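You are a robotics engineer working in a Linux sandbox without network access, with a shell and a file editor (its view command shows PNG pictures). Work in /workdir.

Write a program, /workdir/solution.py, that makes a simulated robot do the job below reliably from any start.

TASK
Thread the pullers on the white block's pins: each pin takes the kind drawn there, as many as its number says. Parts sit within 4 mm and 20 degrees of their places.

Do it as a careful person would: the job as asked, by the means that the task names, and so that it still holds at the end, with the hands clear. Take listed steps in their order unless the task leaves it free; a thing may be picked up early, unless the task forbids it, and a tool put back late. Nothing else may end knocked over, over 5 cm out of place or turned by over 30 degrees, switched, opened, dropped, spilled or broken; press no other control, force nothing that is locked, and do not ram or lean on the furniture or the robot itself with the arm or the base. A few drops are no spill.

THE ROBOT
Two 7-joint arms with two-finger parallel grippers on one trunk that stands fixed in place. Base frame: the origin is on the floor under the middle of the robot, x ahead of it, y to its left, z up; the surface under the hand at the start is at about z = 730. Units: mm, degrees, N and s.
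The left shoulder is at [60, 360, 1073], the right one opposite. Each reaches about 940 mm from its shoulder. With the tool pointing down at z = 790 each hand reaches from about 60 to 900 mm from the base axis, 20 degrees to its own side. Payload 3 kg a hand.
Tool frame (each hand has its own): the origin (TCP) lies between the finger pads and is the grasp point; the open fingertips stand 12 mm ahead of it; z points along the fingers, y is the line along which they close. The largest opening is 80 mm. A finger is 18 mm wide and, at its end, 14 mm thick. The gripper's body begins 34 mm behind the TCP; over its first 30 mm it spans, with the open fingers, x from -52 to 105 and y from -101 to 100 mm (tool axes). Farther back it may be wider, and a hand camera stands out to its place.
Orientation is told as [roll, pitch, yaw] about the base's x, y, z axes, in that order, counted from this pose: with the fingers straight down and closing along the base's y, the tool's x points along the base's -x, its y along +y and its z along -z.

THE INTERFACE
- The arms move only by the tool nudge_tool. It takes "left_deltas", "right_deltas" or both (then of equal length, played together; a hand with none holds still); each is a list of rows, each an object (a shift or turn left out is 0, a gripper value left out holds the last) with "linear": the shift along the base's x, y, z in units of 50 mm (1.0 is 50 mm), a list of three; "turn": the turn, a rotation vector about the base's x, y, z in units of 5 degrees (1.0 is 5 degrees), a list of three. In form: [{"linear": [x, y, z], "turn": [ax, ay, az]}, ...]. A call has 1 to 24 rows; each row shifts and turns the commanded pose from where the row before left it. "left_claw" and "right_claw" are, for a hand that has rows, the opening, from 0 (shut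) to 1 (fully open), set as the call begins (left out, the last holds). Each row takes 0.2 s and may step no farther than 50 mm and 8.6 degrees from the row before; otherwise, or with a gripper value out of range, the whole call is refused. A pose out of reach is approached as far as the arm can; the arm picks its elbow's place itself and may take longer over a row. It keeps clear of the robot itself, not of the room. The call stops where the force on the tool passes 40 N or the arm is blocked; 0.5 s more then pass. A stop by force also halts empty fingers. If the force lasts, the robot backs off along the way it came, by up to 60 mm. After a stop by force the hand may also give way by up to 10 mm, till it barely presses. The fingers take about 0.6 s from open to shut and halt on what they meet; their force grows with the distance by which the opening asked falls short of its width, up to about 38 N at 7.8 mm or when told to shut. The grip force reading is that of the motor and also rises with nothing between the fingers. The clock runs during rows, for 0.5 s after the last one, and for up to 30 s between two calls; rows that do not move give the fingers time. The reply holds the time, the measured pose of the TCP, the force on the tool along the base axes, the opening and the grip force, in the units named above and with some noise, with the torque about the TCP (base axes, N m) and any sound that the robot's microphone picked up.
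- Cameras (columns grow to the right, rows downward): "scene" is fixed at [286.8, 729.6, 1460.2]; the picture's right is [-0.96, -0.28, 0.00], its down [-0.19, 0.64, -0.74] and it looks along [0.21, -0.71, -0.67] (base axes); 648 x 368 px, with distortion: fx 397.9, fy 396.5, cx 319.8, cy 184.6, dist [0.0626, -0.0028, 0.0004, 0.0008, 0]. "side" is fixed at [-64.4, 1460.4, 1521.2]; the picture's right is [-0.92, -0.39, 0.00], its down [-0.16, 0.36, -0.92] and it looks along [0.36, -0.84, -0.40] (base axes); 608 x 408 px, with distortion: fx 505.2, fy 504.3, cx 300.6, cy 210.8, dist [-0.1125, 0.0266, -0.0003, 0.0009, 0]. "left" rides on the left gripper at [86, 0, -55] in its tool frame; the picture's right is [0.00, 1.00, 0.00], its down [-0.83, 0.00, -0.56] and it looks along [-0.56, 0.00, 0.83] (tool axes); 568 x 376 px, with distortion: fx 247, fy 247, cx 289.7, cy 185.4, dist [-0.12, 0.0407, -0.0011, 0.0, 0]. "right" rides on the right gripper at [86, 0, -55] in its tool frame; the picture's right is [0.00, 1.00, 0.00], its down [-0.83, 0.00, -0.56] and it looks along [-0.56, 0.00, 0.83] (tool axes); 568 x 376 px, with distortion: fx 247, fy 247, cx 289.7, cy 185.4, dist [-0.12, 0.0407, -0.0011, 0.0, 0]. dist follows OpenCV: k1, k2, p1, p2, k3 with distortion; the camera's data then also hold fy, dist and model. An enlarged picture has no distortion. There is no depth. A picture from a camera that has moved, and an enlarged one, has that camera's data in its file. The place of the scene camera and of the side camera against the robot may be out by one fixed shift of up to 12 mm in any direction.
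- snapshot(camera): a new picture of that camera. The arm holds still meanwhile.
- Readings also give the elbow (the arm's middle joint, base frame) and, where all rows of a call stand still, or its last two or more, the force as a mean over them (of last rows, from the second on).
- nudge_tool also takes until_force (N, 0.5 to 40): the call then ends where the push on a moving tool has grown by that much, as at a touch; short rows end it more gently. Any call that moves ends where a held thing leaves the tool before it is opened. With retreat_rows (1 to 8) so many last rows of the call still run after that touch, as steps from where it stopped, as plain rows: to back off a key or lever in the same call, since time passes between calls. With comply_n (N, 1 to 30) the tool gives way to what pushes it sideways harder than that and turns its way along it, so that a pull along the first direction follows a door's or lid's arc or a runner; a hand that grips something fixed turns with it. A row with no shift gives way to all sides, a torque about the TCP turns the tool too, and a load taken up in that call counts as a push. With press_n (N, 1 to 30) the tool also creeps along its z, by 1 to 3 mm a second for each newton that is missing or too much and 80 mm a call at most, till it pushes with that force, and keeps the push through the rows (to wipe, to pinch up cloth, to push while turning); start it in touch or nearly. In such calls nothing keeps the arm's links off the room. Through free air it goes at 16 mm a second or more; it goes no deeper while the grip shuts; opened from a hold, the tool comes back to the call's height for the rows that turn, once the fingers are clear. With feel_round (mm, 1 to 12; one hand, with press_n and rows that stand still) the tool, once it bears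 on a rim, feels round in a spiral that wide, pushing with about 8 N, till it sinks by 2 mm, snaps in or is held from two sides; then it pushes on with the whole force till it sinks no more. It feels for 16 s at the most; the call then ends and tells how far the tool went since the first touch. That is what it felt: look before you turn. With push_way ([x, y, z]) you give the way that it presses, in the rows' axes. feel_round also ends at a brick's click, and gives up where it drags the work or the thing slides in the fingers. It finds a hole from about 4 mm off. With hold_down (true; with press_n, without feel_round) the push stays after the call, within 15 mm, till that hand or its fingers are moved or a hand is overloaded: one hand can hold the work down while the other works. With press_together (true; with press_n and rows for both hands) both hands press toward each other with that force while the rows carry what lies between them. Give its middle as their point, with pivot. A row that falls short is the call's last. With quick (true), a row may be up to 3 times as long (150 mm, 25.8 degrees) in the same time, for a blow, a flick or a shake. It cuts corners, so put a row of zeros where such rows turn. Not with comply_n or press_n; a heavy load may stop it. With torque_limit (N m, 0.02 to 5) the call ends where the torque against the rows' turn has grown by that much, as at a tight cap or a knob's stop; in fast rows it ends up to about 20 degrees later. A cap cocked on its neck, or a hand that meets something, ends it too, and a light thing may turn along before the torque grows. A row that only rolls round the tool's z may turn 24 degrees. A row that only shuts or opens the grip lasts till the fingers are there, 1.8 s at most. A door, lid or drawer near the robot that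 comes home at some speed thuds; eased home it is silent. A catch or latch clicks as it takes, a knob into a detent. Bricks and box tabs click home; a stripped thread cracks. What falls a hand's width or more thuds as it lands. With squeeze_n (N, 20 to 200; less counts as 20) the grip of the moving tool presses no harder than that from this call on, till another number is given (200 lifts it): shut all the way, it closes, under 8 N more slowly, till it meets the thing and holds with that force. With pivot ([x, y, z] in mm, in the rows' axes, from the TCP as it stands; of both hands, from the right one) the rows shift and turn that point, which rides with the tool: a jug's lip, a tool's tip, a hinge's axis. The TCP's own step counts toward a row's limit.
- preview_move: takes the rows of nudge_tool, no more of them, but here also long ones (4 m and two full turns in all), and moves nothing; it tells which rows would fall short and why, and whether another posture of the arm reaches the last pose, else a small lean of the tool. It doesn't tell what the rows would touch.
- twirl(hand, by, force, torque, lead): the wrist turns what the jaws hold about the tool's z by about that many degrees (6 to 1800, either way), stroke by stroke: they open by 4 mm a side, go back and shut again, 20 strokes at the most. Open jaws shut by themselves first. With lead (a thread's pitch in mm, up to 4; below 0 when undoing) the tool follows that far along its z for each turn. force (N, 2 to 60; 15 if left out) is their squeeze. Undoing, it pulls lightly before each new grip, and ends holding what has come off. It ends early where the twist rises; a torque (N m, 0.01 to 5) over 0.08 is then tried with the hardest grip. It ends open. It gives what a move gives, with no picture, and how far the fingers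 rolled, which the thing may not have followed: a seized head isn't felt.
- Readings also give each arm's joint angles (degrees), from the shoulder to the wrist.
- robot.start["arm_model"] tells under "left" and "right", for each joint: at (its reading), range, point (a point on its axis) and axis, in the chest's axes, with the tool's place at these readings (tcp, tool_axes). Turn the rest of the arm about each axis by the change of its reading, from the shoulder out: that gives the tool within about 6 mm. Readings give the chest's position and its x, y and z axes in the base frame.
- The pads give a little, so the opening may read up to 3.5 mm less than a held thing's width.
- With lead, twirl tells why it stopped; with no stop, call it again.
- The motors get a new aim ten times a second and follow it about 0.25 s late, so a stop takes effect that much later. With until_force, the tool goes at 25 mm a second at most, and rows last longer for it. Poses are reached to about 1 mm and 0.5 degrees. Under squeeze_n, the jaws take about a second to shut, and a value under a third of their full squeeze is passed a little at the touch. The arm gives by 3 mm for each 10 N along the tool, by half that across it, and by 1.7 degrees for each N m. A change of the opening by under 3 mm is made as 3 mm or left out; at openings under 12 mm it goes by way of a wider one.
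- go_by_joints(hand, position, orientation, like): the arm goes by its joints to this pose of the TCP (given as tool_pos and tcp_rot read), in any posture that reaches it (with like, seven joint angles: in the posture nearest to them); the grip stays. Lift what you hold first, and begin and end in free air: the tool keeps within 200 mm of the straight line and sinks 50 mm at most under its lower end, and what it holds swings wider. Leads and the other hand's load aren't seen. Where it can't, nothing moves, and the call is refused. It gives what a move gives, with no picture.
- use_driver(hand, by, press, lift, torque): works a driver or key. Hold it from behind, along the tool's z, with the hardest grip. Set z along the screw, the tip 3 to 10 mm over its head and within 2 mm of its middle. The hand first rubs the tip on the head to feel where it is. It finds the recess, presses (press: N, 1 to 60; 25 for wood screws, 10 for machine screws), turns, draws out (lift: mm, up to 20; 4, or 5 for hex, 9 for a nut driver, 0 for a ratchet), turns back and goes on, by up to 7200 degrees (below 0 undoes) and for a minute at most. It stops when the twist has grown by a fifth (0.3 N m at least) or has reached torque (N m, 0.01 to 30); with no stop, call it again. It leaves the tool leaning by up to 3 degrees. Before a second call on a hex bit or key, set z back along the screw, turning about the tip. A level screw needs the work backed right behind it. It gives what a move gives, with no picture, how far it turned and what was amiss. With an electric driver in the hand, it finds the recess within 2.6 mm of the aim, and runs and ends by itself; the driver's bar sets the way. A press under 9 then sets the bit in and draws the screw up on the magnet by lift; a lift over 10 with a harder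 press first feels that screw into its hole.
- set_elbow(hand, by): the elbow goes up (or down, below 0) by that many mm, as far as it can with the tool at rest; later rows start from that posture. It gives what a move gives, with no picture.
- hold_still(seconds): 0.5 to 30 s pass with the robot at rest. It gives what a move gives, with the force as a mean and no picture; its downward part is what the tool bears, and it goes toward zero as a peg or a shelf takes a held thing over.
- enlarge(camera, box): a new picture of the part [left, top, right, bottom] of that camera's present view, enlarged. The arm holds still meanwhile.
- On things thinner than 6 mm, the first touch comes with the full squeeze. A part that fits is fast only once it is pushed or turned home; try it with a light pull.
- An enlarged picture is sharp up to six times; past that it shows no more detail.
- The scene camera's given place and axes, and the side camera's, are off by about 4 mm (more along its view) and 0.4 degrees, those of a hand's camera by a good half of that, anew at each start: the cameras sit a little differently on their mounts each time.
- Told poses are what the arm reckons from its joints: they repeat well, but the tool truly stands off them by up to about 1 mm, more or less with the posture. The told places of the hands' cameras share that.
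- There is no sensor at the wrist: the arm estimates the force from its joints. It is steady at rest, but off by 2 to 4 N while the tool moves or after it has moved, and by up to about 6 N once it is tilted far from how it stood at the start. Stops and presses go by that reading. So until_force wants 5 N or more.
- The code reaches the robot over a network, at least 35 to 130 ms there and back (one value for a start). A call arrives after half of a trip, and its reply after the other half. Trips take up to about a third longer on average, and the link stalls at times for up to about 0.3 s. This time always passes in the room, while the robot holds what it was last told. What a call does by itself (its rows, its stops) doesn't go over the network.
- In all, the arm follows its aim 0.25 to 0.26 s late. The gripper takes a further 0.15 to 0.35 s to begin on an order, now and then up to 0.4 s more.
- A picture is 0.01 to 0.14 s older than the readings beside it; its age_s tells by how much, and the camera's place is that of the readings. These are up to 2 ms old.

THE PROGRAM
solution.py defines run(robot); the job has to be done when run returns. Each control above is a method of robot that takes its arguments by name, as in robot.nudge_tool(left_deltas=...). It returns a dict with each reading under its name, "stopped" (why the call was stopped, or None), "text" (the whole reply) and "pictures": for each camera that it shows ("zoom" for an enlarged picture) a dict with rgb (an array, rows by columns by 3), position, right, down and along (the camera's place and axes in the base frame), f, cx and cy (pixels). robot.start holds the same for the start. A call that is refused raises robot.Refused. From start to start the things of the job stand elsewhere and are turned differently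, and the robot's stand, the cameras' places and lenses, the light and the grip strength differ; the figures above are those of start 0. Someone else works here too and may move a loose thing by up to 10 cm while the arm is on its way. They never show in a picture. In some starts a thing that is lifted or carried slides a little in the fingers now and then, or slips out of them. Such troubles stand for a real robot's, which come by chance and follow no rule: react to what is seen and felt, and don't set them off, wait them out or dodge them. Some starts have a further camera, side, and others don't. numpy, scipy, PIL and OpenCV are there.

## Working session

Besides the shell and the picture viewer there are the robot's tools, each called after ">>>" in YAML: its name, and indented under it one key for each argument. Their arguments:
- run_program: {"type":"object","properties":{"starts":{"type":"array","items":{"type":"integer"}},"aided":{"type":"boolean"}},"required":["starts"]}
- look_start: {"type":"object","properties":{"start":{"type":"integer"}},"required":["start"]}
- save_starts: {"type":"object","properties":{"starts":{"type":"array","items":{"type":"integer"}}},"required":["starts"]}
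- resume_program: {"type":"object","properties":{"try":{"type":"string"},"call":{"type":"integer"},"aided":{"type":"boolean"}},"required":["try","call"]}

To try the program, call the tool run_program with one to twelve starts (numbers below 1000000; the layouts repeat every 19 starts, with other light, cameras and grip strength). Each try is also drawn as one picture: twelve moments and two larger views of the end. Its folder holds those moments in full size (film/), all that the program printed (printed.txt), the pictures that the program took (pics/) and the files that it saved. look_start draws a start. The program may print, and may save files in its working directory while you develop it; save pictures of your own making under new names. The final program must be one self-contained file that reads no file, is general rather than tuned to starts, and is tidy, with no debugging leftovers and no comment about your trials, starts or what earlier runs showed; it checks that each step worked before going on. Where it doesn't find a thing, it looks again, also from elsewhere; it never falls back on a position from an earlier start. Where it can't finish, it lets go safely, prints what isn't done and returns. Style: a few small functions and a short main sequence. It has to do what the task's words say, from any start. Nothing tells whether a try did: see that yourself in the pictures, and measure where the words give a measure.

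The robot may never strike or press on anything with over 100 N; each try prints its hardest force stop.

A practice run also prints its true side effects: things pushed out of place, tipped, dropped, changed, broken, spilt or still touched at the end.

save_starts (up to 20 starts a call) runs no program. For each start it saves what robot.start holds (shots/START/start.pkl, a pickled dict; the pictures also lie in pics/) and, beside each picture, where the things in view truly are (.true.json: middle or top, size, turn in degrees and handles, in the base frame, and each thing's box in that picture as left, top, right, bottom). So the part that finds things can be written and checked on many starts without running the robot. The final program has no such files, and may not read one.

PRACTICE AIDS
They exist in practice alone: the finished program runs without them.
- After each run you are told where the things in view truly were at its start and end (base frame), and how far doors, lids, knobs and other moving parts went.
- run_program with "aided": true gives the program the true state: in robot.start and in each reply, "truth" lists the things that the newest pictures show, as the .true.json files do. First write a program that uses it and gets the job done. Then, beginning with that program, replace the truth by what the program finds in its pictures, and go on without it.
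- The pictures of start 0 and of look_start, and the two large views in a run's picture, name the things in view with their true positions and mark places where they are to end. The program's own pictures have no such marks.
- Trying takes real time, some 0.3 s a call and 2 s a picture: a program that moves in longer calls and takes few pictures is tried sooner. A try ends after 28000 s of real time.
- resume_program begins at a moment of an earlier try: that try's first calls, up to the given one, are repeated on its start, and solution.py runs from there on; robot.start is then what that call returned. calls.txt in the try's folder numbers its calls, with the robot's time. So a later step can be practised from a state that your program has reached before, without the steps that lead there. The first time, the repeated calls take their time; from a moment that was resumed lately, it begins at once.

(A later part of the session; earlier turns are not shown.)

```bash
cd /workdir && for s in 0 1 2 3 5 6 7 8; do grep -h "!" runs/011_start$s/out.txt | grep -v "40 N" | cut -c1-330 | sed "s/^/$s /"; done | head -40; for s in 0 1 2 3 5 6 7 8; do grep -h "threading" runs/011_start$s/out.txt | awk -v s=$s '{z=$6; if (z>1.5) print s,$0}' | cut -c1-170; done
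```

```text
1  312  500.8     ! nudge_tool left hand out of reach, approached as far as the arm can: row 4 (row 4: the arm is stretched; short by 2.0 mm and 7.0 degrees) [820.8, 239.8, 988.8] [-0.3, 17.6, 58.3] [4.8, 65.2, -0.7, 27.1, 16.5, 95.5, 63.3]
1  313  501.7     ! nudge_tool left hand out of reach, approached as far as the arm can: row 1 (row 1: the arm is stretched; short by 2.0 mm and 6.0 degrees) [819.2, 240.1, 989.0] [-0.2, 17.7, 57.0] [4.9, 64.8, -0.8, 27.7, 16.4, 95.7, 62.0]
1  315  502.9     ! nudge_tool left hand out of reach, approached as far as the arm can: row 1 (row 1: the arm is stretched; short by 6.0 mm and 5.0 degrees) [817.9, 239.6, 986.4] [-0.3, 17.7, 55.1] [3.7, 64.6, 3.7, 28.4, 12.2, 95.4, 60.9]
1  316  503.8     ! nudge_tool left hand out of reach, approached as far as the arm can: row 1 (row 1: the arm is stretched; short by 6.0 mm and 6.0 degrees) [816.5, 239.5, 984.7] [-0.3, 17.7, 53.6] [3.7, 65.0, 3.8, 27.9, 11.9, 96.0, 59.6]
1  317  504.8     ! nudge_tool left hand out of reach, approached as far as the arm can: row 1 (row 1: the arm is stretched; short by 4.0 mm and 4.0 degrees) [814.4, 238.8, 980.9] [-0.4, 17.2, 50.1] [3.9, 66.2, 4.3, 26.0, 10.6, 97.1, 56.6]
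1  318  505.6     ! nudge_tool left hand out of reach, approached as far as the arm can: row 1 (row 1: the arm is stretched; short by 4.0 mm and 4.0 degrees) [812.6, 238.6, 975.8] [-0.4, 16.8, 46.4] [4.2, 66.4, 4.2, 26.3, 9.7, 97.3, 53.1]
1  331  533.7     ! nudge_tool left hand out of reach, approached as far as the arm can: row 4 (row 4: the arm is stretched; short by 2.0 mm and 7.0 degrees) [816.2, 194.5, 993.9] [0.0, 8.6, 38.1] [9.3, 65.7, 5.0, 24.8, 2.0, 95.1, 49.8]
1  332  534.6     ! nudge_tool left hand out of reach, approached as far as the arm can: row 1 (row 1: the arm is stretched; short by 2.0 mm and 4.0 degrees) [814.5, 194.4, 993.2] [0.0, 8.6, 34.3] [9.5, 67.2, 5.0, 22.2, 1.5, 96.7, 46.1]
2  219  356.7     ! nudge_tool left hand out of reach, approached as far as the arm can: row 7 (row 7: the arm is stretched; short by 3.0 mm and 4.0 degrees) [764.5, 106.0, 851.3] [0.0, 15.4, -30.1] [20.4, 78.9, 0.6, 20.1, -3.1, 96.2, -9.4]
3  179  282.2     ! nudge_tool right hand out of reach, approached as far as the arm can: row 8 (row 8: the arm is stretched; short by 4.0 mm and 7.0 degrees) [770.9, -93.9, 848.7] [0.2, 13.2, 35.5] [20.8, 76.0, 2.2, 26.0, -5.1, 90.9, -13.4]
5  595  874.3     ! nudge_tool stopped in row 8 (right hand): the held thing left the tool; the commanded pose is now the measured one [554.9, 225.3, 759.8] [0.0, 0.1, 90.5] [47.7, 65.3, 3.4, 61.5, -4.0, 53.4, -39.0]
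0  130  202.1    threading [0.4 -0.5 19.7 -0.2 0.2 0.2] [0.3, -0.2, -0.8] 13.80 ): the force on the tool changed by as muc
0  571  822.4    threading [-0.3 -0.3 4.7 0.1 0.1 0.2] [0.6, 0.2, -0.7] 19.90 ): the force on the tool changed by as muc
0  573  824.5    threading [-0.2 -0.3 4.7 0.1 0.1 0.2] [0.4, 0.9, -0.8] 19.90 ): the force on the tool changed by as muc
0  575  826.7    threading [-0.2 -0.3 4.7 0.1 0.1 0.2] [-0.1, 0.8, -0.9] 19.90 ): the force on the tool changed by as muc
0  577  828.8    threading [-0.1 -0.4 4.7 0.1 0.1 0.2] [-0.1, 0.7, -0.8] 19.90 ): the force on the tool changed by as muc
0  636  909.2    threading [-0.2 -0.8 3.0 -0.0 0.1 0.0] [0.3, 1.3, 0.3] 19.80 ): the force on the tool changed by as muc
0  638  911.4    threading [-0.3 -0.6 2.9 -0.0 0.0 0.0] [0.1, 0.9, -0.1] 19.80 ): the force on the tool changed by as muc
0  640  913.6    threading [-0.2 -0.5 2.6 -0.0 0.0 0.0] [0.4, 1.3, -0.2] 19.80 ): the force on the tool changed by as muc
0  642  915.7    threading [-0.6 -0.2 2.5 -0.0 0.0 0.0] [-0.2, 1.1, 0.1] 19.80 ): the force on the tool changed by as muc
0  726 1034.5    threading [-0.1 0.7 2.7 -0.6 -0.3 0.0] [-0.3, 0.0, 1.1] 19.80 ): the force on the tool changed by as muc
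0  728 1036.8    threading [0.1 0.8 2.4 -0.6 -0.3 0.0] [0.2, 0.1, 0.9] 19.80 ): the force on the tool changed by as muc
0  730 1039.3    threading [-0.2 0.5 1.9 -0.6 -0.3 0.1] [0.1, 0.0, 1.2] 19.80 ): the force on the tool changed by as muc
0  732 1041.5    threading [0.3 0.4 1.9 -0.6 -0.3 0.0] [-0.4, 0.1, 1.4] 19.80 ): the force on the tool changed by as muc
1  215  354.5    threading [0.4 1.3 12.6 0.3 0.1 -0.3] [0.6, 0.6, -1.2] 14.00 ): the force on the tool changed by as muc
1  237  384.7    threading [0.7 -0.2 14.2 -0.1 0.1 0.0] [-0.1, -0.1, -1.5] 14.00 ): the force on the tool changed by as muc
1  239  386.8    threading [0.8 -0.5 13.7 -0.1 0.1 0.0] [1.1, 0.2, -1.0] 14.00 ): the force on the tool changed by as muc
1  242  390.5    threading [0.5 0.2 8.3 0.0 -0.1 -0.1] [1.0, -0.1, 0.2] 14.00 ): the force on the tool changed by as muc
1  244  392.7    threading [0.2 -0.2 8.3 0.0 -0.1 -0.1] [0.9, -0.1, 0.2] 14.00 ): the force on the tool changed by as muc
1  477  763.5    threading [-0.2 3.3 6.0 0.1 -0.4 0.0] [1.0, 1.3, 0.5] 20.20 ): the force on the tool changed by as muc
1  479  765.9    threading [0.3 4.4 3.5 0.2 -0.4 0.0] [0.3, 1.0, 0.1] 20.20 ): the force on the tool changed by as muc
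1  481  768.1    threading [0.3 4.3 3.5 0.2 -0.4 0.0] [0.2, 1.1, 0.4] 20.20 ): the force on the tool changed by as muc
1  483  770.3    threading [0.2 4.2 3.3 0.2 -0.4 0.0] [0.2, 1.0, -0.4] 20.20 ): the force on the tool changed by as muc
1  586  928.6    threading [0.1 -0.5 4.6 0.1 0.0 0.3] [1.5, 1.1, 0.1] 20.20 ): the force on the tool changed by as muc
1  588  931.0    threading [0.1 -0.5 4.6 -0.0 0.0 0.3] [1.1, 1.2, 0.4] 20.20 ): the force on the tool changed by as muc
1  590  933.4    threading [0.1 -0.5 4.6 -0.0 0.0 0.3] [0.8, 1.3, 0.7] 20.20 ): the force on the tool changed by as muc
1  592  935.6    threading [0.1 -0.5 4.6 -0.0 0.0 0.3] [0.9, 1.1, 0.6] 20.20 ): the force on the tool changed by as muc
1  671 1047.9    threading [0.2 1.7 5.1 0.0 -0.3 -0.1] [0.2, 4.1, 1.0] 20.20 ): the force on the tool changed by as muc
1  673 1050.3    threading [0.3 1.9 4.0 0.0 -0.3 -0.1] [0.3, 4.0, 1.2] 20.20 ): the force on the tool changed by as muc
1  675 1052.7    threading [0.2 2.1 3.1 0.1 -0.4 -0.2] [0.0, 4.2, 0.8] 20.20 ): the force on the tool changed by as muc
1  677 1055.0    threading [0.3 1.6 2.8 0.0 -0.3 -0.2] [0.6, 0.6, -0.8] 20.20 ): the force on the tool changed by as muc
1  707 1099.2    threading [-0.2 -0.3 4.2 -0.1 0.4 0.2] [1.0, 0.0, 1.0] 20.20 ): the force on the tool changed by as muc
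1  709 1101.5    threading [0.0 -0.3 4.2 -0.1 0.4 0.2] [1.7, -0.5, 0.4] 20.20 ): the force on the tool changed by as muc
1  711 1103.8    threading [0.1 -0.3 4.2 -0.1 0.4 0.2] [1.5, -0.3, 0.5] 20.20 ): the force on the tool changed by as muc
1  713 1106.1    threading [0.3 -0.6 3.9 -0.1 0.4 0.2] [1.5, -0.6, 0.5] 20.20 ): the force on the tool changed by as muc
1  741 1145.3    threading [0.7 2.6 4.9 0.2 -0.3 0.3] [1.4, 2.1, 0.0] 20.20 ): the force on the tool changed by as muc
1  743 1147.6    threading [0.8 2.8 4.1 0.2 -0.3 0.3] [0.4, 0.7, 0.4] 20.20 ): the force on the tool changed by as muc
1  745 1149.9    threading [0.8 2.9 3.6 0.2 -0.3 0.3] [0.3, 0.9, -0.5] 20.20 ): the force on the tool changed by as muc
1  776 1195.8    threading [-0.8 1.4 2.4 0.6 -0.1 -0.1] [1.3, 4.2, 2.3] 20.20 d): the force on the tool changed by as mu
1  778 1198.2    threading [-0.8 1.6 2.2 0.2 0.6 0.0] [-0.2, 2.7, 1.1] 20.20 ): the force on the tool changed by as muc
1  780 1200.6    threading [-0.7 1.7 2.0 0.1 0.6 -0.1] [1.1, 0.5, 1.5] 20.20 ): the force on the tool changed by as muc
1  782 1202.9    threading [-0.5 1.7 2.0 0.2 0.5 -0.1] [0.6, 0.6, 1.1] 20.20 ): the force on the tool changed by as muc
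1  848 1294.6    threading [0.4 3.8 7.2 0.2 -0.5 -0.5] [2.6, 0.7, 0.8] 20.20 ): the force on the tool changed by as muc
1  850 1297.5    threading [0.6 4.9 4.4 0.3 -0.4 -0.4] [0.2, 2.5, 0.3] 20.20 ): the force on the tool changed by as muc
1  852 1299.5    threading [0.7 4.9 4.3 0.3 -0.4 -0.5] [1.4, 1.0, 0.4] 20.20 ): the force on the tool changed by as muc
1  854 1301.8    threading [0.7 4.7 4.1 0.3 -0.4 -0.5] [1.4, 0.7, 0.3] 20.20 ): the force on the tool changed by as muc
5  259  416.0    threading [0.7 -0.1 1.9 0.0 0.0 0.5] [0.3, 0.6, 2.5] 13.80 : the force on the tool changed by as much
5  261  418.2    threading [0.8 -0.2 1.9 0.0 0.0 0.5] [0.4, 0.6, 2.7] 13.80 : the force on the tool changed by as much
5  263  420.3    threading [0.9 -0.2 1.9 0.0 0.0 0.5] [0.4, 0.5, 2.6] 13.80 : the force on the tool changed by as much
5  265  422.6    threading [0.9 -0.2 1.8 0.0 0.0 0.5] [0.5, 0.8, 2.8] 13.80 : the force on the tool changed by as much
7  131  222.9    threading [0.1 -0.6 2.3 -0.2 0.5 0.1] [-0.9, 0.0, 1.0] 13.70 ): the force on the tool changed by as muc
7  133  225.0    threading [0.1 -0.6 2.2 -0.2 0.6 0.1] [-0.9, 0.1, 1.3] 13.70 ): the force on the tool changed by as muc
7  135  227.1    threading [0.2 -0.6 2.2 -0.2 0.6 0.1] [-0.6, -0.2, 1.9] 13.70 ): the force on the tool changed by as muc
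7  137  228.9    threading [0.2 -0.5 2.2 -0.2 0.6 0.1] [-0.2, -0.3, 1.3] 13.70 ): the force on the tool changed by as muc
7  183  280.5    threading [0.8 -0.9 13.6 -0.1 -0.1 0.0] [1.0, 1.1, 1.4] 13.70 ): the force on the tool changed by as muc
7  813 1135.8    threading [-0.0 1.6 6.0 0.4 -0.2 0.2] [-1.3, 2.3, 3.2] 19.70 ): the force on the tool changed by as muc
7  815 1138.7    threading [0.7 2.4 3.3 0.5 -0.3 0.0] [-0.5, 0.3, 1.5] 19.70 ): the force on the tool changed by as muc
7  817 1140.8    threading [0.8 2.4 2.8 0.5 -0.3 0.0] [0.1, -1.0, 1.6] 19.70 ): the force on the tool changed by as muc
7  936 1308.4    threading [-0.3 -0.5 15.7 0.1 -0.1 0.1] [-2.0, 1.6, 1.2] 12.20 ): the force on the tool changed by as muc
7  939 1312.8    threading [0.0 2.4 2.7 0.0 0.2 0.0] [1.7, 1.0, 1.0] 12.20 d): the force on the tool changed by as mu
7  941 1315.0    threading [0.4 2.6 1.8 0.1 0.2 -0.1] [0.3, 0.7, 0.8] 12.20 ): the force on the tool changed by as muc
7  987 1372.6    threading [0.6 0.8 6.5 0.1 0.2 -0.3] [0.2, 0.6, 1.2] 12.40 ): the force on the tool changed by as muc
7  989 1374.7    threading [0.6 0.7 6.4 0.1 0.2 -0.3] [-0.2, 1.2, 1.1] 12.40 ): the force on the tool changed by as muc
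7  991 1376.8    threading [0.4 0.9 6.4 0.2 0.1 -0.3] [-0.2, 1.0, 1.6] 12.40 ): the force on the tool changed by as muc
7  993 1378.9    threading [0.7 0.8 6.3 0.1 0.1 -0.3] [-0.3, -0.4, 0.7] 12.40 ): the force on the tool changed by as muc
7 1019 1411.5    threading [0.4 0.3 6.0 -0.1 0.0 -0.4] [-2.1, 1.8, 2.5] 12.40 ): the force on the tool changed by as muc
7 1021 1413.6    threading [0.1 -0.3 5.8 -0.1 0.3 0.0] [-2.0, 2.2, 0.0] 12.40 ): the force on the tool changed by as muc
7 1023 1415.8    threading [0.1 -0.3 5.7 -0.1 0.3 0.0] [-1.1, 2.9, -0.2] 12.40 ): the force on the tool changed by as muc
7 1025 1417.9    threading [-0.8 0.2 6.1 -0.1 0.3 0.0] [-0.9, 1.1, 0.9] 12.40 ): the force on the tool changed by as muc
7 1052 1452.7    threading [0.4 0.0 6.2 0.3 -0.2 0.0] [-0.8, -0.2, 0.5] 12.40 ): the force on the tool changed by as muc
7 1054 1454.9    threading [-0.2 -0.6 6.0 0.3 0.1 0.4] [-0.3, -0.7, -0.1] 12.40 ): the force on the tool changed by as muc
7 1056 1457.0    threading [0.5 -1.1 5.6 0.3 0.2 0.4] [-0.4, -2.3, -0.6] 12.40 ): the force on the tool changed by as muc
7 1058 1459.1    threading [0.6 -0.9 5.7 0.3 0.2 0.4] [0.4, -0.1, 0.1] 12.40 ): the force on the tool changed by as muc
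7 1085 1492.2    threading [0.7 0.5 11.0 0.3 0.2 0.1] [0.9, -0.4, 1.3] 12.20 ): the force on the tool changed by as muc
7 1087 1494.4    threading [0.8 0.7 10.1 0.3 0.2 0.1] [0.9, -0.4, 1.5] 12.20 ): the force on the tool changed by as muc
7 1089 1496.7    threading [1.1 0.5 9.6 0.3 -0.1 -0.1] [0.3, -1.3, -0.1] 12.40 ): the force on the tool changed by as muc
7 1091 1499.0    threading [0.6 0.6 8.7 0.3 -0.1 -0.1] [-0.4, 0.2, 0.7] 12.40 ): the force on the tool changed by as muc
7 1518 2054.6    threading [0.7 -0.5 6.3 0.0 0.1 0.1] [1.5, -1.2, 0.2] 12.40 ): the force on the tool changed by as muc
7 1520 2056.8    threading [0.2 -0.7 6.3 0.0 0.1 0.1] [1.6, -0.1, -1.6] 12.40 ): the force on the tool changed by as muc
7 1522 2058.9    threading [0.3 -0.7 6.3 0.0 0.1 0.1] [1.3, -0.6, -0.6] 12.40 ): the force on the tool changed by as muc
7 1524 2061.0    threading [0.5 -0.7 6.2 0.0 0.1 0.1] [1.0, -0.2, -0.6] 12.40 ): the force on the tool changed by as muc
7 1553 2096.4    threading [-0.6 0.8 2.1 -0.2 -0.3 0.2] [-1.9, 5.9, -1.5] 12.20 ): the force on the tool changed by as muc
```

```bash
cd /workdir && awk '$1>=925 && $1<=1100' runs/011_start7/out.txt | grep -v "hover\|above" | cut -c1-235; echo; awk '$1>=560 && $1<=765' runs/011_start0/out.txt | grep -v "hover\|above" | cut -c1-235
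```

```text
 926 1297.5    shut 12.20 13.60 39.70 [0.3 0.3 0.9 -0.4 0.1 0.2]
 930 1302.7   #162 digit None [646.0 -109.6 784.0 -90.1 0.0 0.0] marks [([0.9, 1.1], 1.14)]
 931 1302.7   #163 held long [24.0 0.9 -12.9 179.4 0.1 0.2] score 0.63 prior [21.7 0.3 -12.9 -179.6 0.1 0.2] name right free [-0.0 0.1 0.0 -0.7 2.4 -1.2] free_score 0.67 gap 12.20
 936 1308.4    threading [-0.3 -0.5 15.7 0.1 -0.1 0.1] [-2.0, 1.6, 1.2] 12.20 ): the force on the tool changed by as muc
 939 1312.8    threading [0.0 2.4 2.7 0.0 0.2 0.0] [1.7, 1.0, 1.0] 12.20 d): the force on the tool changed by as mu
 941 1315.0    threading [0.4 2.6 1.8 0.1 0.2 -0.1] [0.3, 0.7, 0.8] 12.20 ): the force on the tool changed by as muc
 943 1316.9    threading [1.1 2.7 0.5 0.0 0.4 -0.1] [-1.5, 0.8, 3.9] 12.20 
 946 1320.6   #164 seated long [646.8 -108.2 789.0 -88.3 0.0 0.0] score 0.48 off [-0.1 0.3 1.7]
 946 1320.6 FETCH long [370.5 -282.7 731.5] try 1 right
 951 1325.5   #166 inspect long [356.3 -269.2 733.8 318.1 -10.3 8.4] score 0.74 floor 730.00 flat 0.65 off 1.44 chose TILTED
 951 1325.5    grasp right [373.3 -285.0 751.0 139.7 0.0 0.0] 13.60 21.60 37.23 indirect
 956 1334.0    TOUCHED [0.1 0.1 0.2 -0.3 0.2 -0.1] [-0.2, 1.6, 2.0]
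 958 1336.8    shut 12.20 13.60 40.50 [0.2 0.2 1.1 0.2 0.2 -0.1]
 959 1338.2    set down [468.9 -379.0 756.8 120.7 -10.3 5.0] [454.7 -357.1 743.0 -60.0 0.0 0.0]
 965 1347.9 FETCH long [464.9 -374.9 745.5] try 2 right
 968 1350.4    grasp right [465.7 -377.5 755.0 120.8 0.0 0.0] 13.60 21.60 2.62 direct
 976 1361.1    shut 12.20 13.60 40.30 [-0.2 0.5 1.0 0.1 0.4 0.1]
 980 1365.8   #170 digit None [646.0 -109.6 784.0 -90.1 0.0 0.0] marks [([0.8, 0.6], 1.12)]
 981 1365.8   #171 held long [24.0 2.3 -12.8 179.6 0.4 0.1] score 0.63 prior [21.5 0.0 -12.9 179.5 0.4 0.1] name right free [-0.0 -1.3 0.8 -0.6 1.6 -0.8] free_score 0.68 gap 12.20
 987 1372.6    threading [0.6 0.8 6.5 0.1 0.2 -0.3] [0.2, 0.6, 1.2] 12.40 ): the force on the tool changed by as muc
 989 1374.7    threading [0.6 0.7 6.4 0.1 0.2 -0.3] [-0.2, 1.2, 1.1] 12.40 ): the force on the tool changed by as muc
 991 1376.8    threading [0.4 0.9 6.4 0.2 0.1 -0.3] [-0.2, 1.0, 1.6] 12.40 ): the force on the tool changed by as muc
 993 1378.9    threading [0.7 0.8 6.3 0.1 0.1 -0.3] [-0.3, -0.4, 0.7] 12.40 ): the force on the tool changed by as muc
 995 1380.5    set down [643.2 -375.8 756.0 60.5 0.4 0.1] [653.7 -357.1 743.0 -120.0 0.0 0.0]
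1001 1391.0 FETCH long [643.4 -374.9 745.5] try 3 right
1004 1393.2    grasp right [640.5 -376.9 755.0 60.1 0.0 0.0] 13.60 21.60 2.59 direct
1010 1402.0    shut 12.20 13.60 39.60 [0.2 0.2 0.6 -0.0 0.0 -0.3]
1014 1406.5   #174 digit None [646.0 -109.6 784.0 -90.1 0.0 0.0] marks [([1.1, 0.3], 1.13)]
1015 1406.5   #175 held long [24.1 1.1 -12.6 179.4 -0.0 -0.3] score 0.61 prior [21.7 0.1 -12.6 -179.8 0.0 -0.3] name right free [0.1 -0.2 0.2 -0.6 2.6 0.5] free_score 0.65 gap 12.20
1019 1411.5    threading [0.4 0.3 6.0 -0.1 0.0 -0.4] [-2.1, 1.8, 2.5] 12.40 ): the force on the tool changed by as muc
1021 1413.6    threading [0.1 -0.3 5.8 -0.1 0.3 0.0] [-2.0, 2.2, 0.0] 12.40 ): the force on the tool changed by as muc
1023 1415.8    threading [0.1 -0.3 5.7 -0.1 0.3 0.0] [-1.1, 2.9, -0.2] 12.40 ): the force on the tool changed by as muc
1025 1417.9    threading [-0.8 0.2 6.1 -0.1 0.3 0.0] [-0.9, 1.1, 0.9] 12.40 ): the force on the tool changed by as muc
1027 1419.5    set down [642.8 -375.9 755.6 59.8 0.0 -0.3] [653.7 -357.1 743.0 -120.0 0.0 0.0]
1033 1429.3 FETCH long [643.4 -374.9 745.5] try 4 right
1036 1432.3    grasp right [641.9 -375.0 755.0 59.7 0.0 0.0] 13.60 21.60 2.58 direct
1043 1443.3    shut 12.20 13.60 40.00 [0.9 0.7 1.1 0.1 -0.1 0.0]
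1047 1447.7   #178 digit None [646.0 -109.6 784.0 -90.1 0.0 0.0] marks [([1.5, 1.0], 1.13)]
1048 1447.7   #179 held long [22.4 0.8 -13.1 179.9 -0.1 0.0] score 0.65 prior [20.9 0.3 -13.1 180.0 -0.1 0.0] name right free [-0.1 -0.3 0.2 -0.6 1.9 -1.4] free_score 0.69 gap 12.20
1052 1452.7    threading [0.4 0.0 6.2 0.3 -0.2 0.0] [-0.8, -0.2, 0.5] 12.40 ): the force on the tool changed by as muc
1054 1454.9    threading [-0.2 -0.6 6.0 0.3 0.1 0.4] [-0.3, -0.7, -0.1] 12.40 ): the force on the tool changed by as muc
1056 1457.0    threading [0.5 -1.1 5.6 0.3 0.2 0.4] [-0.4, -2.3, -0.6] 12.40 ): the force on the tool changed by as muc
1058 1459.1    threading [0.6 -0.9 5.7 0.3 0.2 0.4] [0.4, -0.1, 0.1] 12.40 ): the force on the tool changed by as muc
1060 1460.8    set down [643.5 -375.5 756.1 60.0 -0.1 0.0] [653.7 -357.1 743.0 -120.0 0.0 0.0]
1066 1471.2 FETCH long [643.4 -374.9 745.5] try 5 right
1069 1473.5    grasp right [642.4 -375.8 755.0 59.4 0.0 0.0] 13.60 21.60 2.58 direct
1077 1484.1    shut 12.20 13.60 40.10 [0.1 -0.0 0.8 0.1 0.2 -0.4]
1081 1488.7   #182 digit None [646.0 -109.6 784.0 -90.1 0.0 0.0] marks [([1.3, 0.9], 1.14)]
1082 1488.7   #183 held long [25.3 1.3 -12.7 -179.8 0.2 -0.4] score 0.63 prior [22.0 0.2 -12.7 180.0 0.2 -0.4] name right free [-0.1 0.1 -0.1 -0.5 1.9 -1.0] free_score 0.65 gap 12.20
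1085 1492.2    threading [0.7 0.5 11.0 0.3 0.2 0.1] [0.9, -0.4, 1.3] 12.20 ): the force on the tool changed by as muc
1087 1494.4    threading [0.8 0.7 10.1 0.3 0.2 0.1] [0.9, -0.4, 1.5] 12.20 ): the force on the tool changed by as muc
1089 1496.7    threading [1.1 0.5 9.6 0.3 -0.1 -0.1] [0.3, -1.3, -0.1] 12.40 ): the force on the tool changed by as muc
1091 1499.0    threading [0.6 0.6 8.7 0.3 -0.1 -0.1] [-0.4, 0.2, 0.7] 12.40 ): the force on the tool changed by as muc
1093 1500.7    set down [642.8 -376.2 755.8 60.0 0.2 -0.4] [653.7 -357.1 743.0 -120.0 0.0 0.0]
1099 1511.4 FETCH long [798.2 160.4 730.5] try 1 left

 563  812.9    shut 19.70 21.94 38.40 [0.2 0.2 0.7 0.1 -0.2 -0.4]
 567  817.6   #103 digit None [640.0 -150.7 784.0 -91.0 0.0 0.0] marks [([0.9, -0.1], 1.03)]
 568  817.6   #104 held teardrop [25.4 -0.5 -13.8 -179.2 -0.2 -0.4] score 0.53 prior [23.7 -0.0 -13.8 179.9 -0.2 -0.4] name right free [0.1 -0.9 0.5 0.1 0.8 0.8] free_score 0.60 gap 19.70
 571  822.4    threading [-0.3 -0.3 4.7 0.1 0.1 0.2] [0.6, 0.2, -0.7] 19.90 ): the force on the tool changed by as muc
 573  824.5    threading [-0.2 -0.3 4.7 0.1 0.1 0.2] [0.4, 0.9, -0.8] 19.90 ): the force on the tool changed by as muc
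 575  826.7    threading [-0.2 -0.3 4.7 0.1 0.1 0.2] [-0.1, 0.8, -0.9] 19.90 ): the force on the tool changed by as muc
 577  828.8    threading [-0.1 -0.4 4.7 0.1 0.1 0.2] [-0.1, 0.7, -0.8] 19.90 ): the force on the tool changed by as muc
 579  830.7    set down [603.0 -418.2 756.7 60.1 -0.2 -0.4] [614.9 -397.6 743.0 -120.0 0.0 0.0]
 585  840.4 FETCH teardrop [504.0 -336.6 746.0] try 1 right
 588  842.7    grasp right [500.8 -345.2 755.0 54.4 0.0 0.0] 21.94 29.94 4.68 direct
 596  853.4    shut 19.70 21.94 37.80 [0.3 0.6 0.8 -0.1 0.0 0.5]
 600  858.5   #107 digit None [640.0 -150.7 784.0 -91.0 0.0 0.0] marks [([0.9, 0.0], 1.03)]
 601  858.5   #108 held teardrop [23.7 -1.1 -12.8 -178.4 -0.0 0.5] score 0.57 prior [23.3 -0.1 -12.8 179.9 0.0 0.5] name right free [-0.1 -0.8 0.5 0.2 0.5 -1.2] free_score 0.60 gap 19.70
 606  866.9    threading [-0.1 0.8 -0.1 0.2 -0.3 0.2] [1.3, 4.7, 3.3] 19.70 
 609  870.9   #109 seated teardrop [640.9 -150.4 784.0 -92.2 0.0 0.0] score 0.44 off [-0.1 0.3 -1.1]
 609  870.9    LOST [638.8 -175.3 827.3 87.5 -0.1 0.3]
 612  874.0   #110 around None None
 617  885.7    FELT teardrop 0 5.40
 618  886.5 FETCH teardrop [608.4 -408.9 745.5] try 2 right
 621  889.4    grasp right [604.6 -417.1 755.0 62.3 0.0 0.0] 21.94 29.94 4.62 direct
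 627  899.1    shut 19.70 21.94 38.30 [-1.0 -1.2 1.0 0.2 0.3 0.2]
 631  903.6   #113 digit None [640.0 -150.7 784.0 -91.0 0.0 0.0] marks [([0.9, -0.1], 1.03)]
 632  903.6   #114 held teardrop [28.2 -0.1 -12.8 -179.4 0.3 0.2] score 0.56 prior [25.6 -0.4 -12.9 179.3 0.3 0.2] name right free [0.0 -2.6 1.5 0.4 1.1 0.9] free_score 0.64 gap 19.70
 636  909.2    threading [-0.2 -0.8 3.0 -0.0 0.1 0.0] [0.3, 1.3, 0.3] 19.80 ): the force on the tool changed by as muc
 638  911.4    threading [-0.3 -0.6 2.9 -0.0 0.0 0.0] [0.1, 0.9, -0.1] 19.80 ): the force on the tool changed by as muc
 640  913.6    threading [-0.2 -0.5 2.6 -0.0 0.0 0.0] [0.4, 1.3, -0.2] 19.80 ): the force on the tool changed by as muc
 642  915.7    threading [-0.6 -0.2 2.5 -0.0 0.0 0.0] [-0.2, 1.1, 0.1] 19.80 ): the force on the tool changed by as muc
 646  919.8   #115 seated teardrop [638.9 -159.0 789.0 -86.8 0.0 0.0] score 0.50 off [-2.1 -8.2 4.3]
 646  919.8    LOST [639.5 -178.4 830.2 88.3 0.1 0.0]
 649  922.3   #116 around None None
 649  922.3 FETCH teardrop [638.9 -172.1 785.6] try 1 right
 653  926.2   #118 inspect teardrop [638.3 -160.0 788.1 274.0 1.0 -0.3] score 0.59 floor 789.00 flat 0.59 off 0.50 chose flat
 653  926.2    grasp right [640.0 -184.0 801.0 93.9 0.0 0.0] 21.94 29.94 32.54 indirect
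 661  943.3    shut 20.00 21.94 38.00 [-0.3 -0.1 0.3 0.1 0.1 0.1]
 662  944.6    set down [515.0 -328.7 755.3 90.1 0.1 0.1] [515.2 -304.6 743.0 -90.0 0.0 0.0]
 674  966.0    FELT teardrop 1 5.30
 675  966.7 FETCH teardrop [515.2 -317.6 745.5] try 2 right
 678  969.5    grasp right [516.5 -328.7 755.0 91.2 0.0 0.0] 21.94 29.94 4.69 direct
 685  979.5    shut 19.70 21.94 37.60 [0.5 0.2 0.8 -0.2 0.1 -0.2]
 689  984.6   #122 digit None [640.0 -150.7 784.0 -91.0 0.0 0.0] marks [([0.9, 0.2], 1.03)]
 690  984.6   #123 held teardrop [25.4 -1.0 -12.8 -178.3 0.1 -0.2] score 0.56 prior [23.8 0.6 -12.8 -179.9 0.1 -0.2] name right free [-0.0 -1.6 1.0 -0.3 0.8 1.1] free_score 0.60 gap 19.70
 696  993.5    threading [0.8 0.7 0.0 0.1 0.1 0.0] [-1.8, 0.1, 2.7] 19.70 
 699  997.3   #124 seated teardrop [640.9 -151.3 789.0 -92.1 0.0 0.0] score 0.37 off [-0.0 -0.9 -1.0]
 699  997.3    LOST [638.8 -175.0 828.0 87.3 0.3 0.1]
 702  999.6   #125 around None None
 707 1009.4    FELT teardrop 1 10.50
 708 1010.1 FETCH teardrop [672.9 -456.4 745.2] try 1 right
 711 1013.1    grasp right [676.9 -467.3 756.0 102.8 0.0 0.0] 21.94 29.94 4.99 direct
 718 1025.0    shut 19.70 21.94 38.10 [-1.1 -1.5 0.7 0.1 -0.4 0.2]
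 722 1029.7   #128 digit None [640.0 -150.7 784.0 -91.0 0.0 0.0] marks [([1.1, -0.0], 1.03)]
 723 1029.7   #129 held teardrop [27.9 -1.2 -13.9 179.2 -0.4 0.2] score 0.51 prior [25.1 -1.5 -13.9 -179.0 -0.4 0.2] name right free [0.0 -0.4 0.2 0.5 1.0 0.2] free_score 0.58 gap 19.70
 726 1034.5    threading [-0.1 0.7 2.7 -0.6 -0.3 0.0] [-0.3, 0.0, 1.1] 19.80 ): the force on the tool changed by as muc
 728 1036.8    threading [0.1 0.8 2.4 -0.6 -0.3 0.0] [0.2, 0.1, 0.9] 19.80 ): the force on the tool changed by as muc
 730 1039.3    threading [-0.2 0.5 1.9 -0.6 -0.3 0.1] [0.1, 0.0, 1.2] 19.80 ): the force on the tool changed by as muc
 732 1041.5    threading [0.3 0.4 1.9 -0.6 -0.3 0.0] [-0.4, 0.1, 1.4] 19.80 ): the force on the tool changed by as muc
 736 1045.4   #130 seated teardrop [638.5 -159.8 794.0 -88.8 0.0 0.0] score 0.37 off [-2.6 -9.1 2.3]
 736 1045.4    LOST [639.1 -178.7 830.5 89.5 -0.3 0.1]
 739 1047.8   #131 around None None
 739 1047.8 FETCH teardrop [637.6 -172.2 786.1] try 1 right
 741 1049.5   #132 missing teardrop [637.5 -159.1 784.0 270.9 2.0 1.6]
 743 1050.9   #133 around None None
 743 1050.9 FETCH teardrop [637.6 -172.3 786.1] try 1 right
 745 1052.5   #134 missing teardrop [637.5 -159.2 784.0 270.8 1.8 1.5]
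 747 1054.0   #135 around None None
 747 1054.0 FETCH teardrop [638.2 -172.7 785.8] try 1 right
 749 1055.8   #136 missing teardrop [637.9 -159.6 784.0 271.3 3.1 0.8]
 751 1057.3   #137 around None None
 751 1057.3 FETCH teardrop [638.3 -171.7 786.2] try 1 right
 753 1058.9   #138 missing teardrop [638.2 -158.6 784.0 271.0 1.1 1.8]
 755 1060.3   #139 around None None
 755 1060.3 FETCH teardrop [638.2 -172.3 786.0] try 1 right
 757 1062.0   #140 missing teardrop [638.0 -159.2 784.0 270.8 2.1 0.7]
 759 1063.3   #141 around None None
 759 1063.3 FETCH teardrop [638.2 -172.6 785.9] try 1 right
 761 1065.0   #142 missing teardrop [638.0 -159.5 784.0 271.2 2.6 0.8]
 763 1066.5   #143 around None None
 763 1066.5 FETCH teardrop [638.2 -172.7 786.2] try 1 right
```

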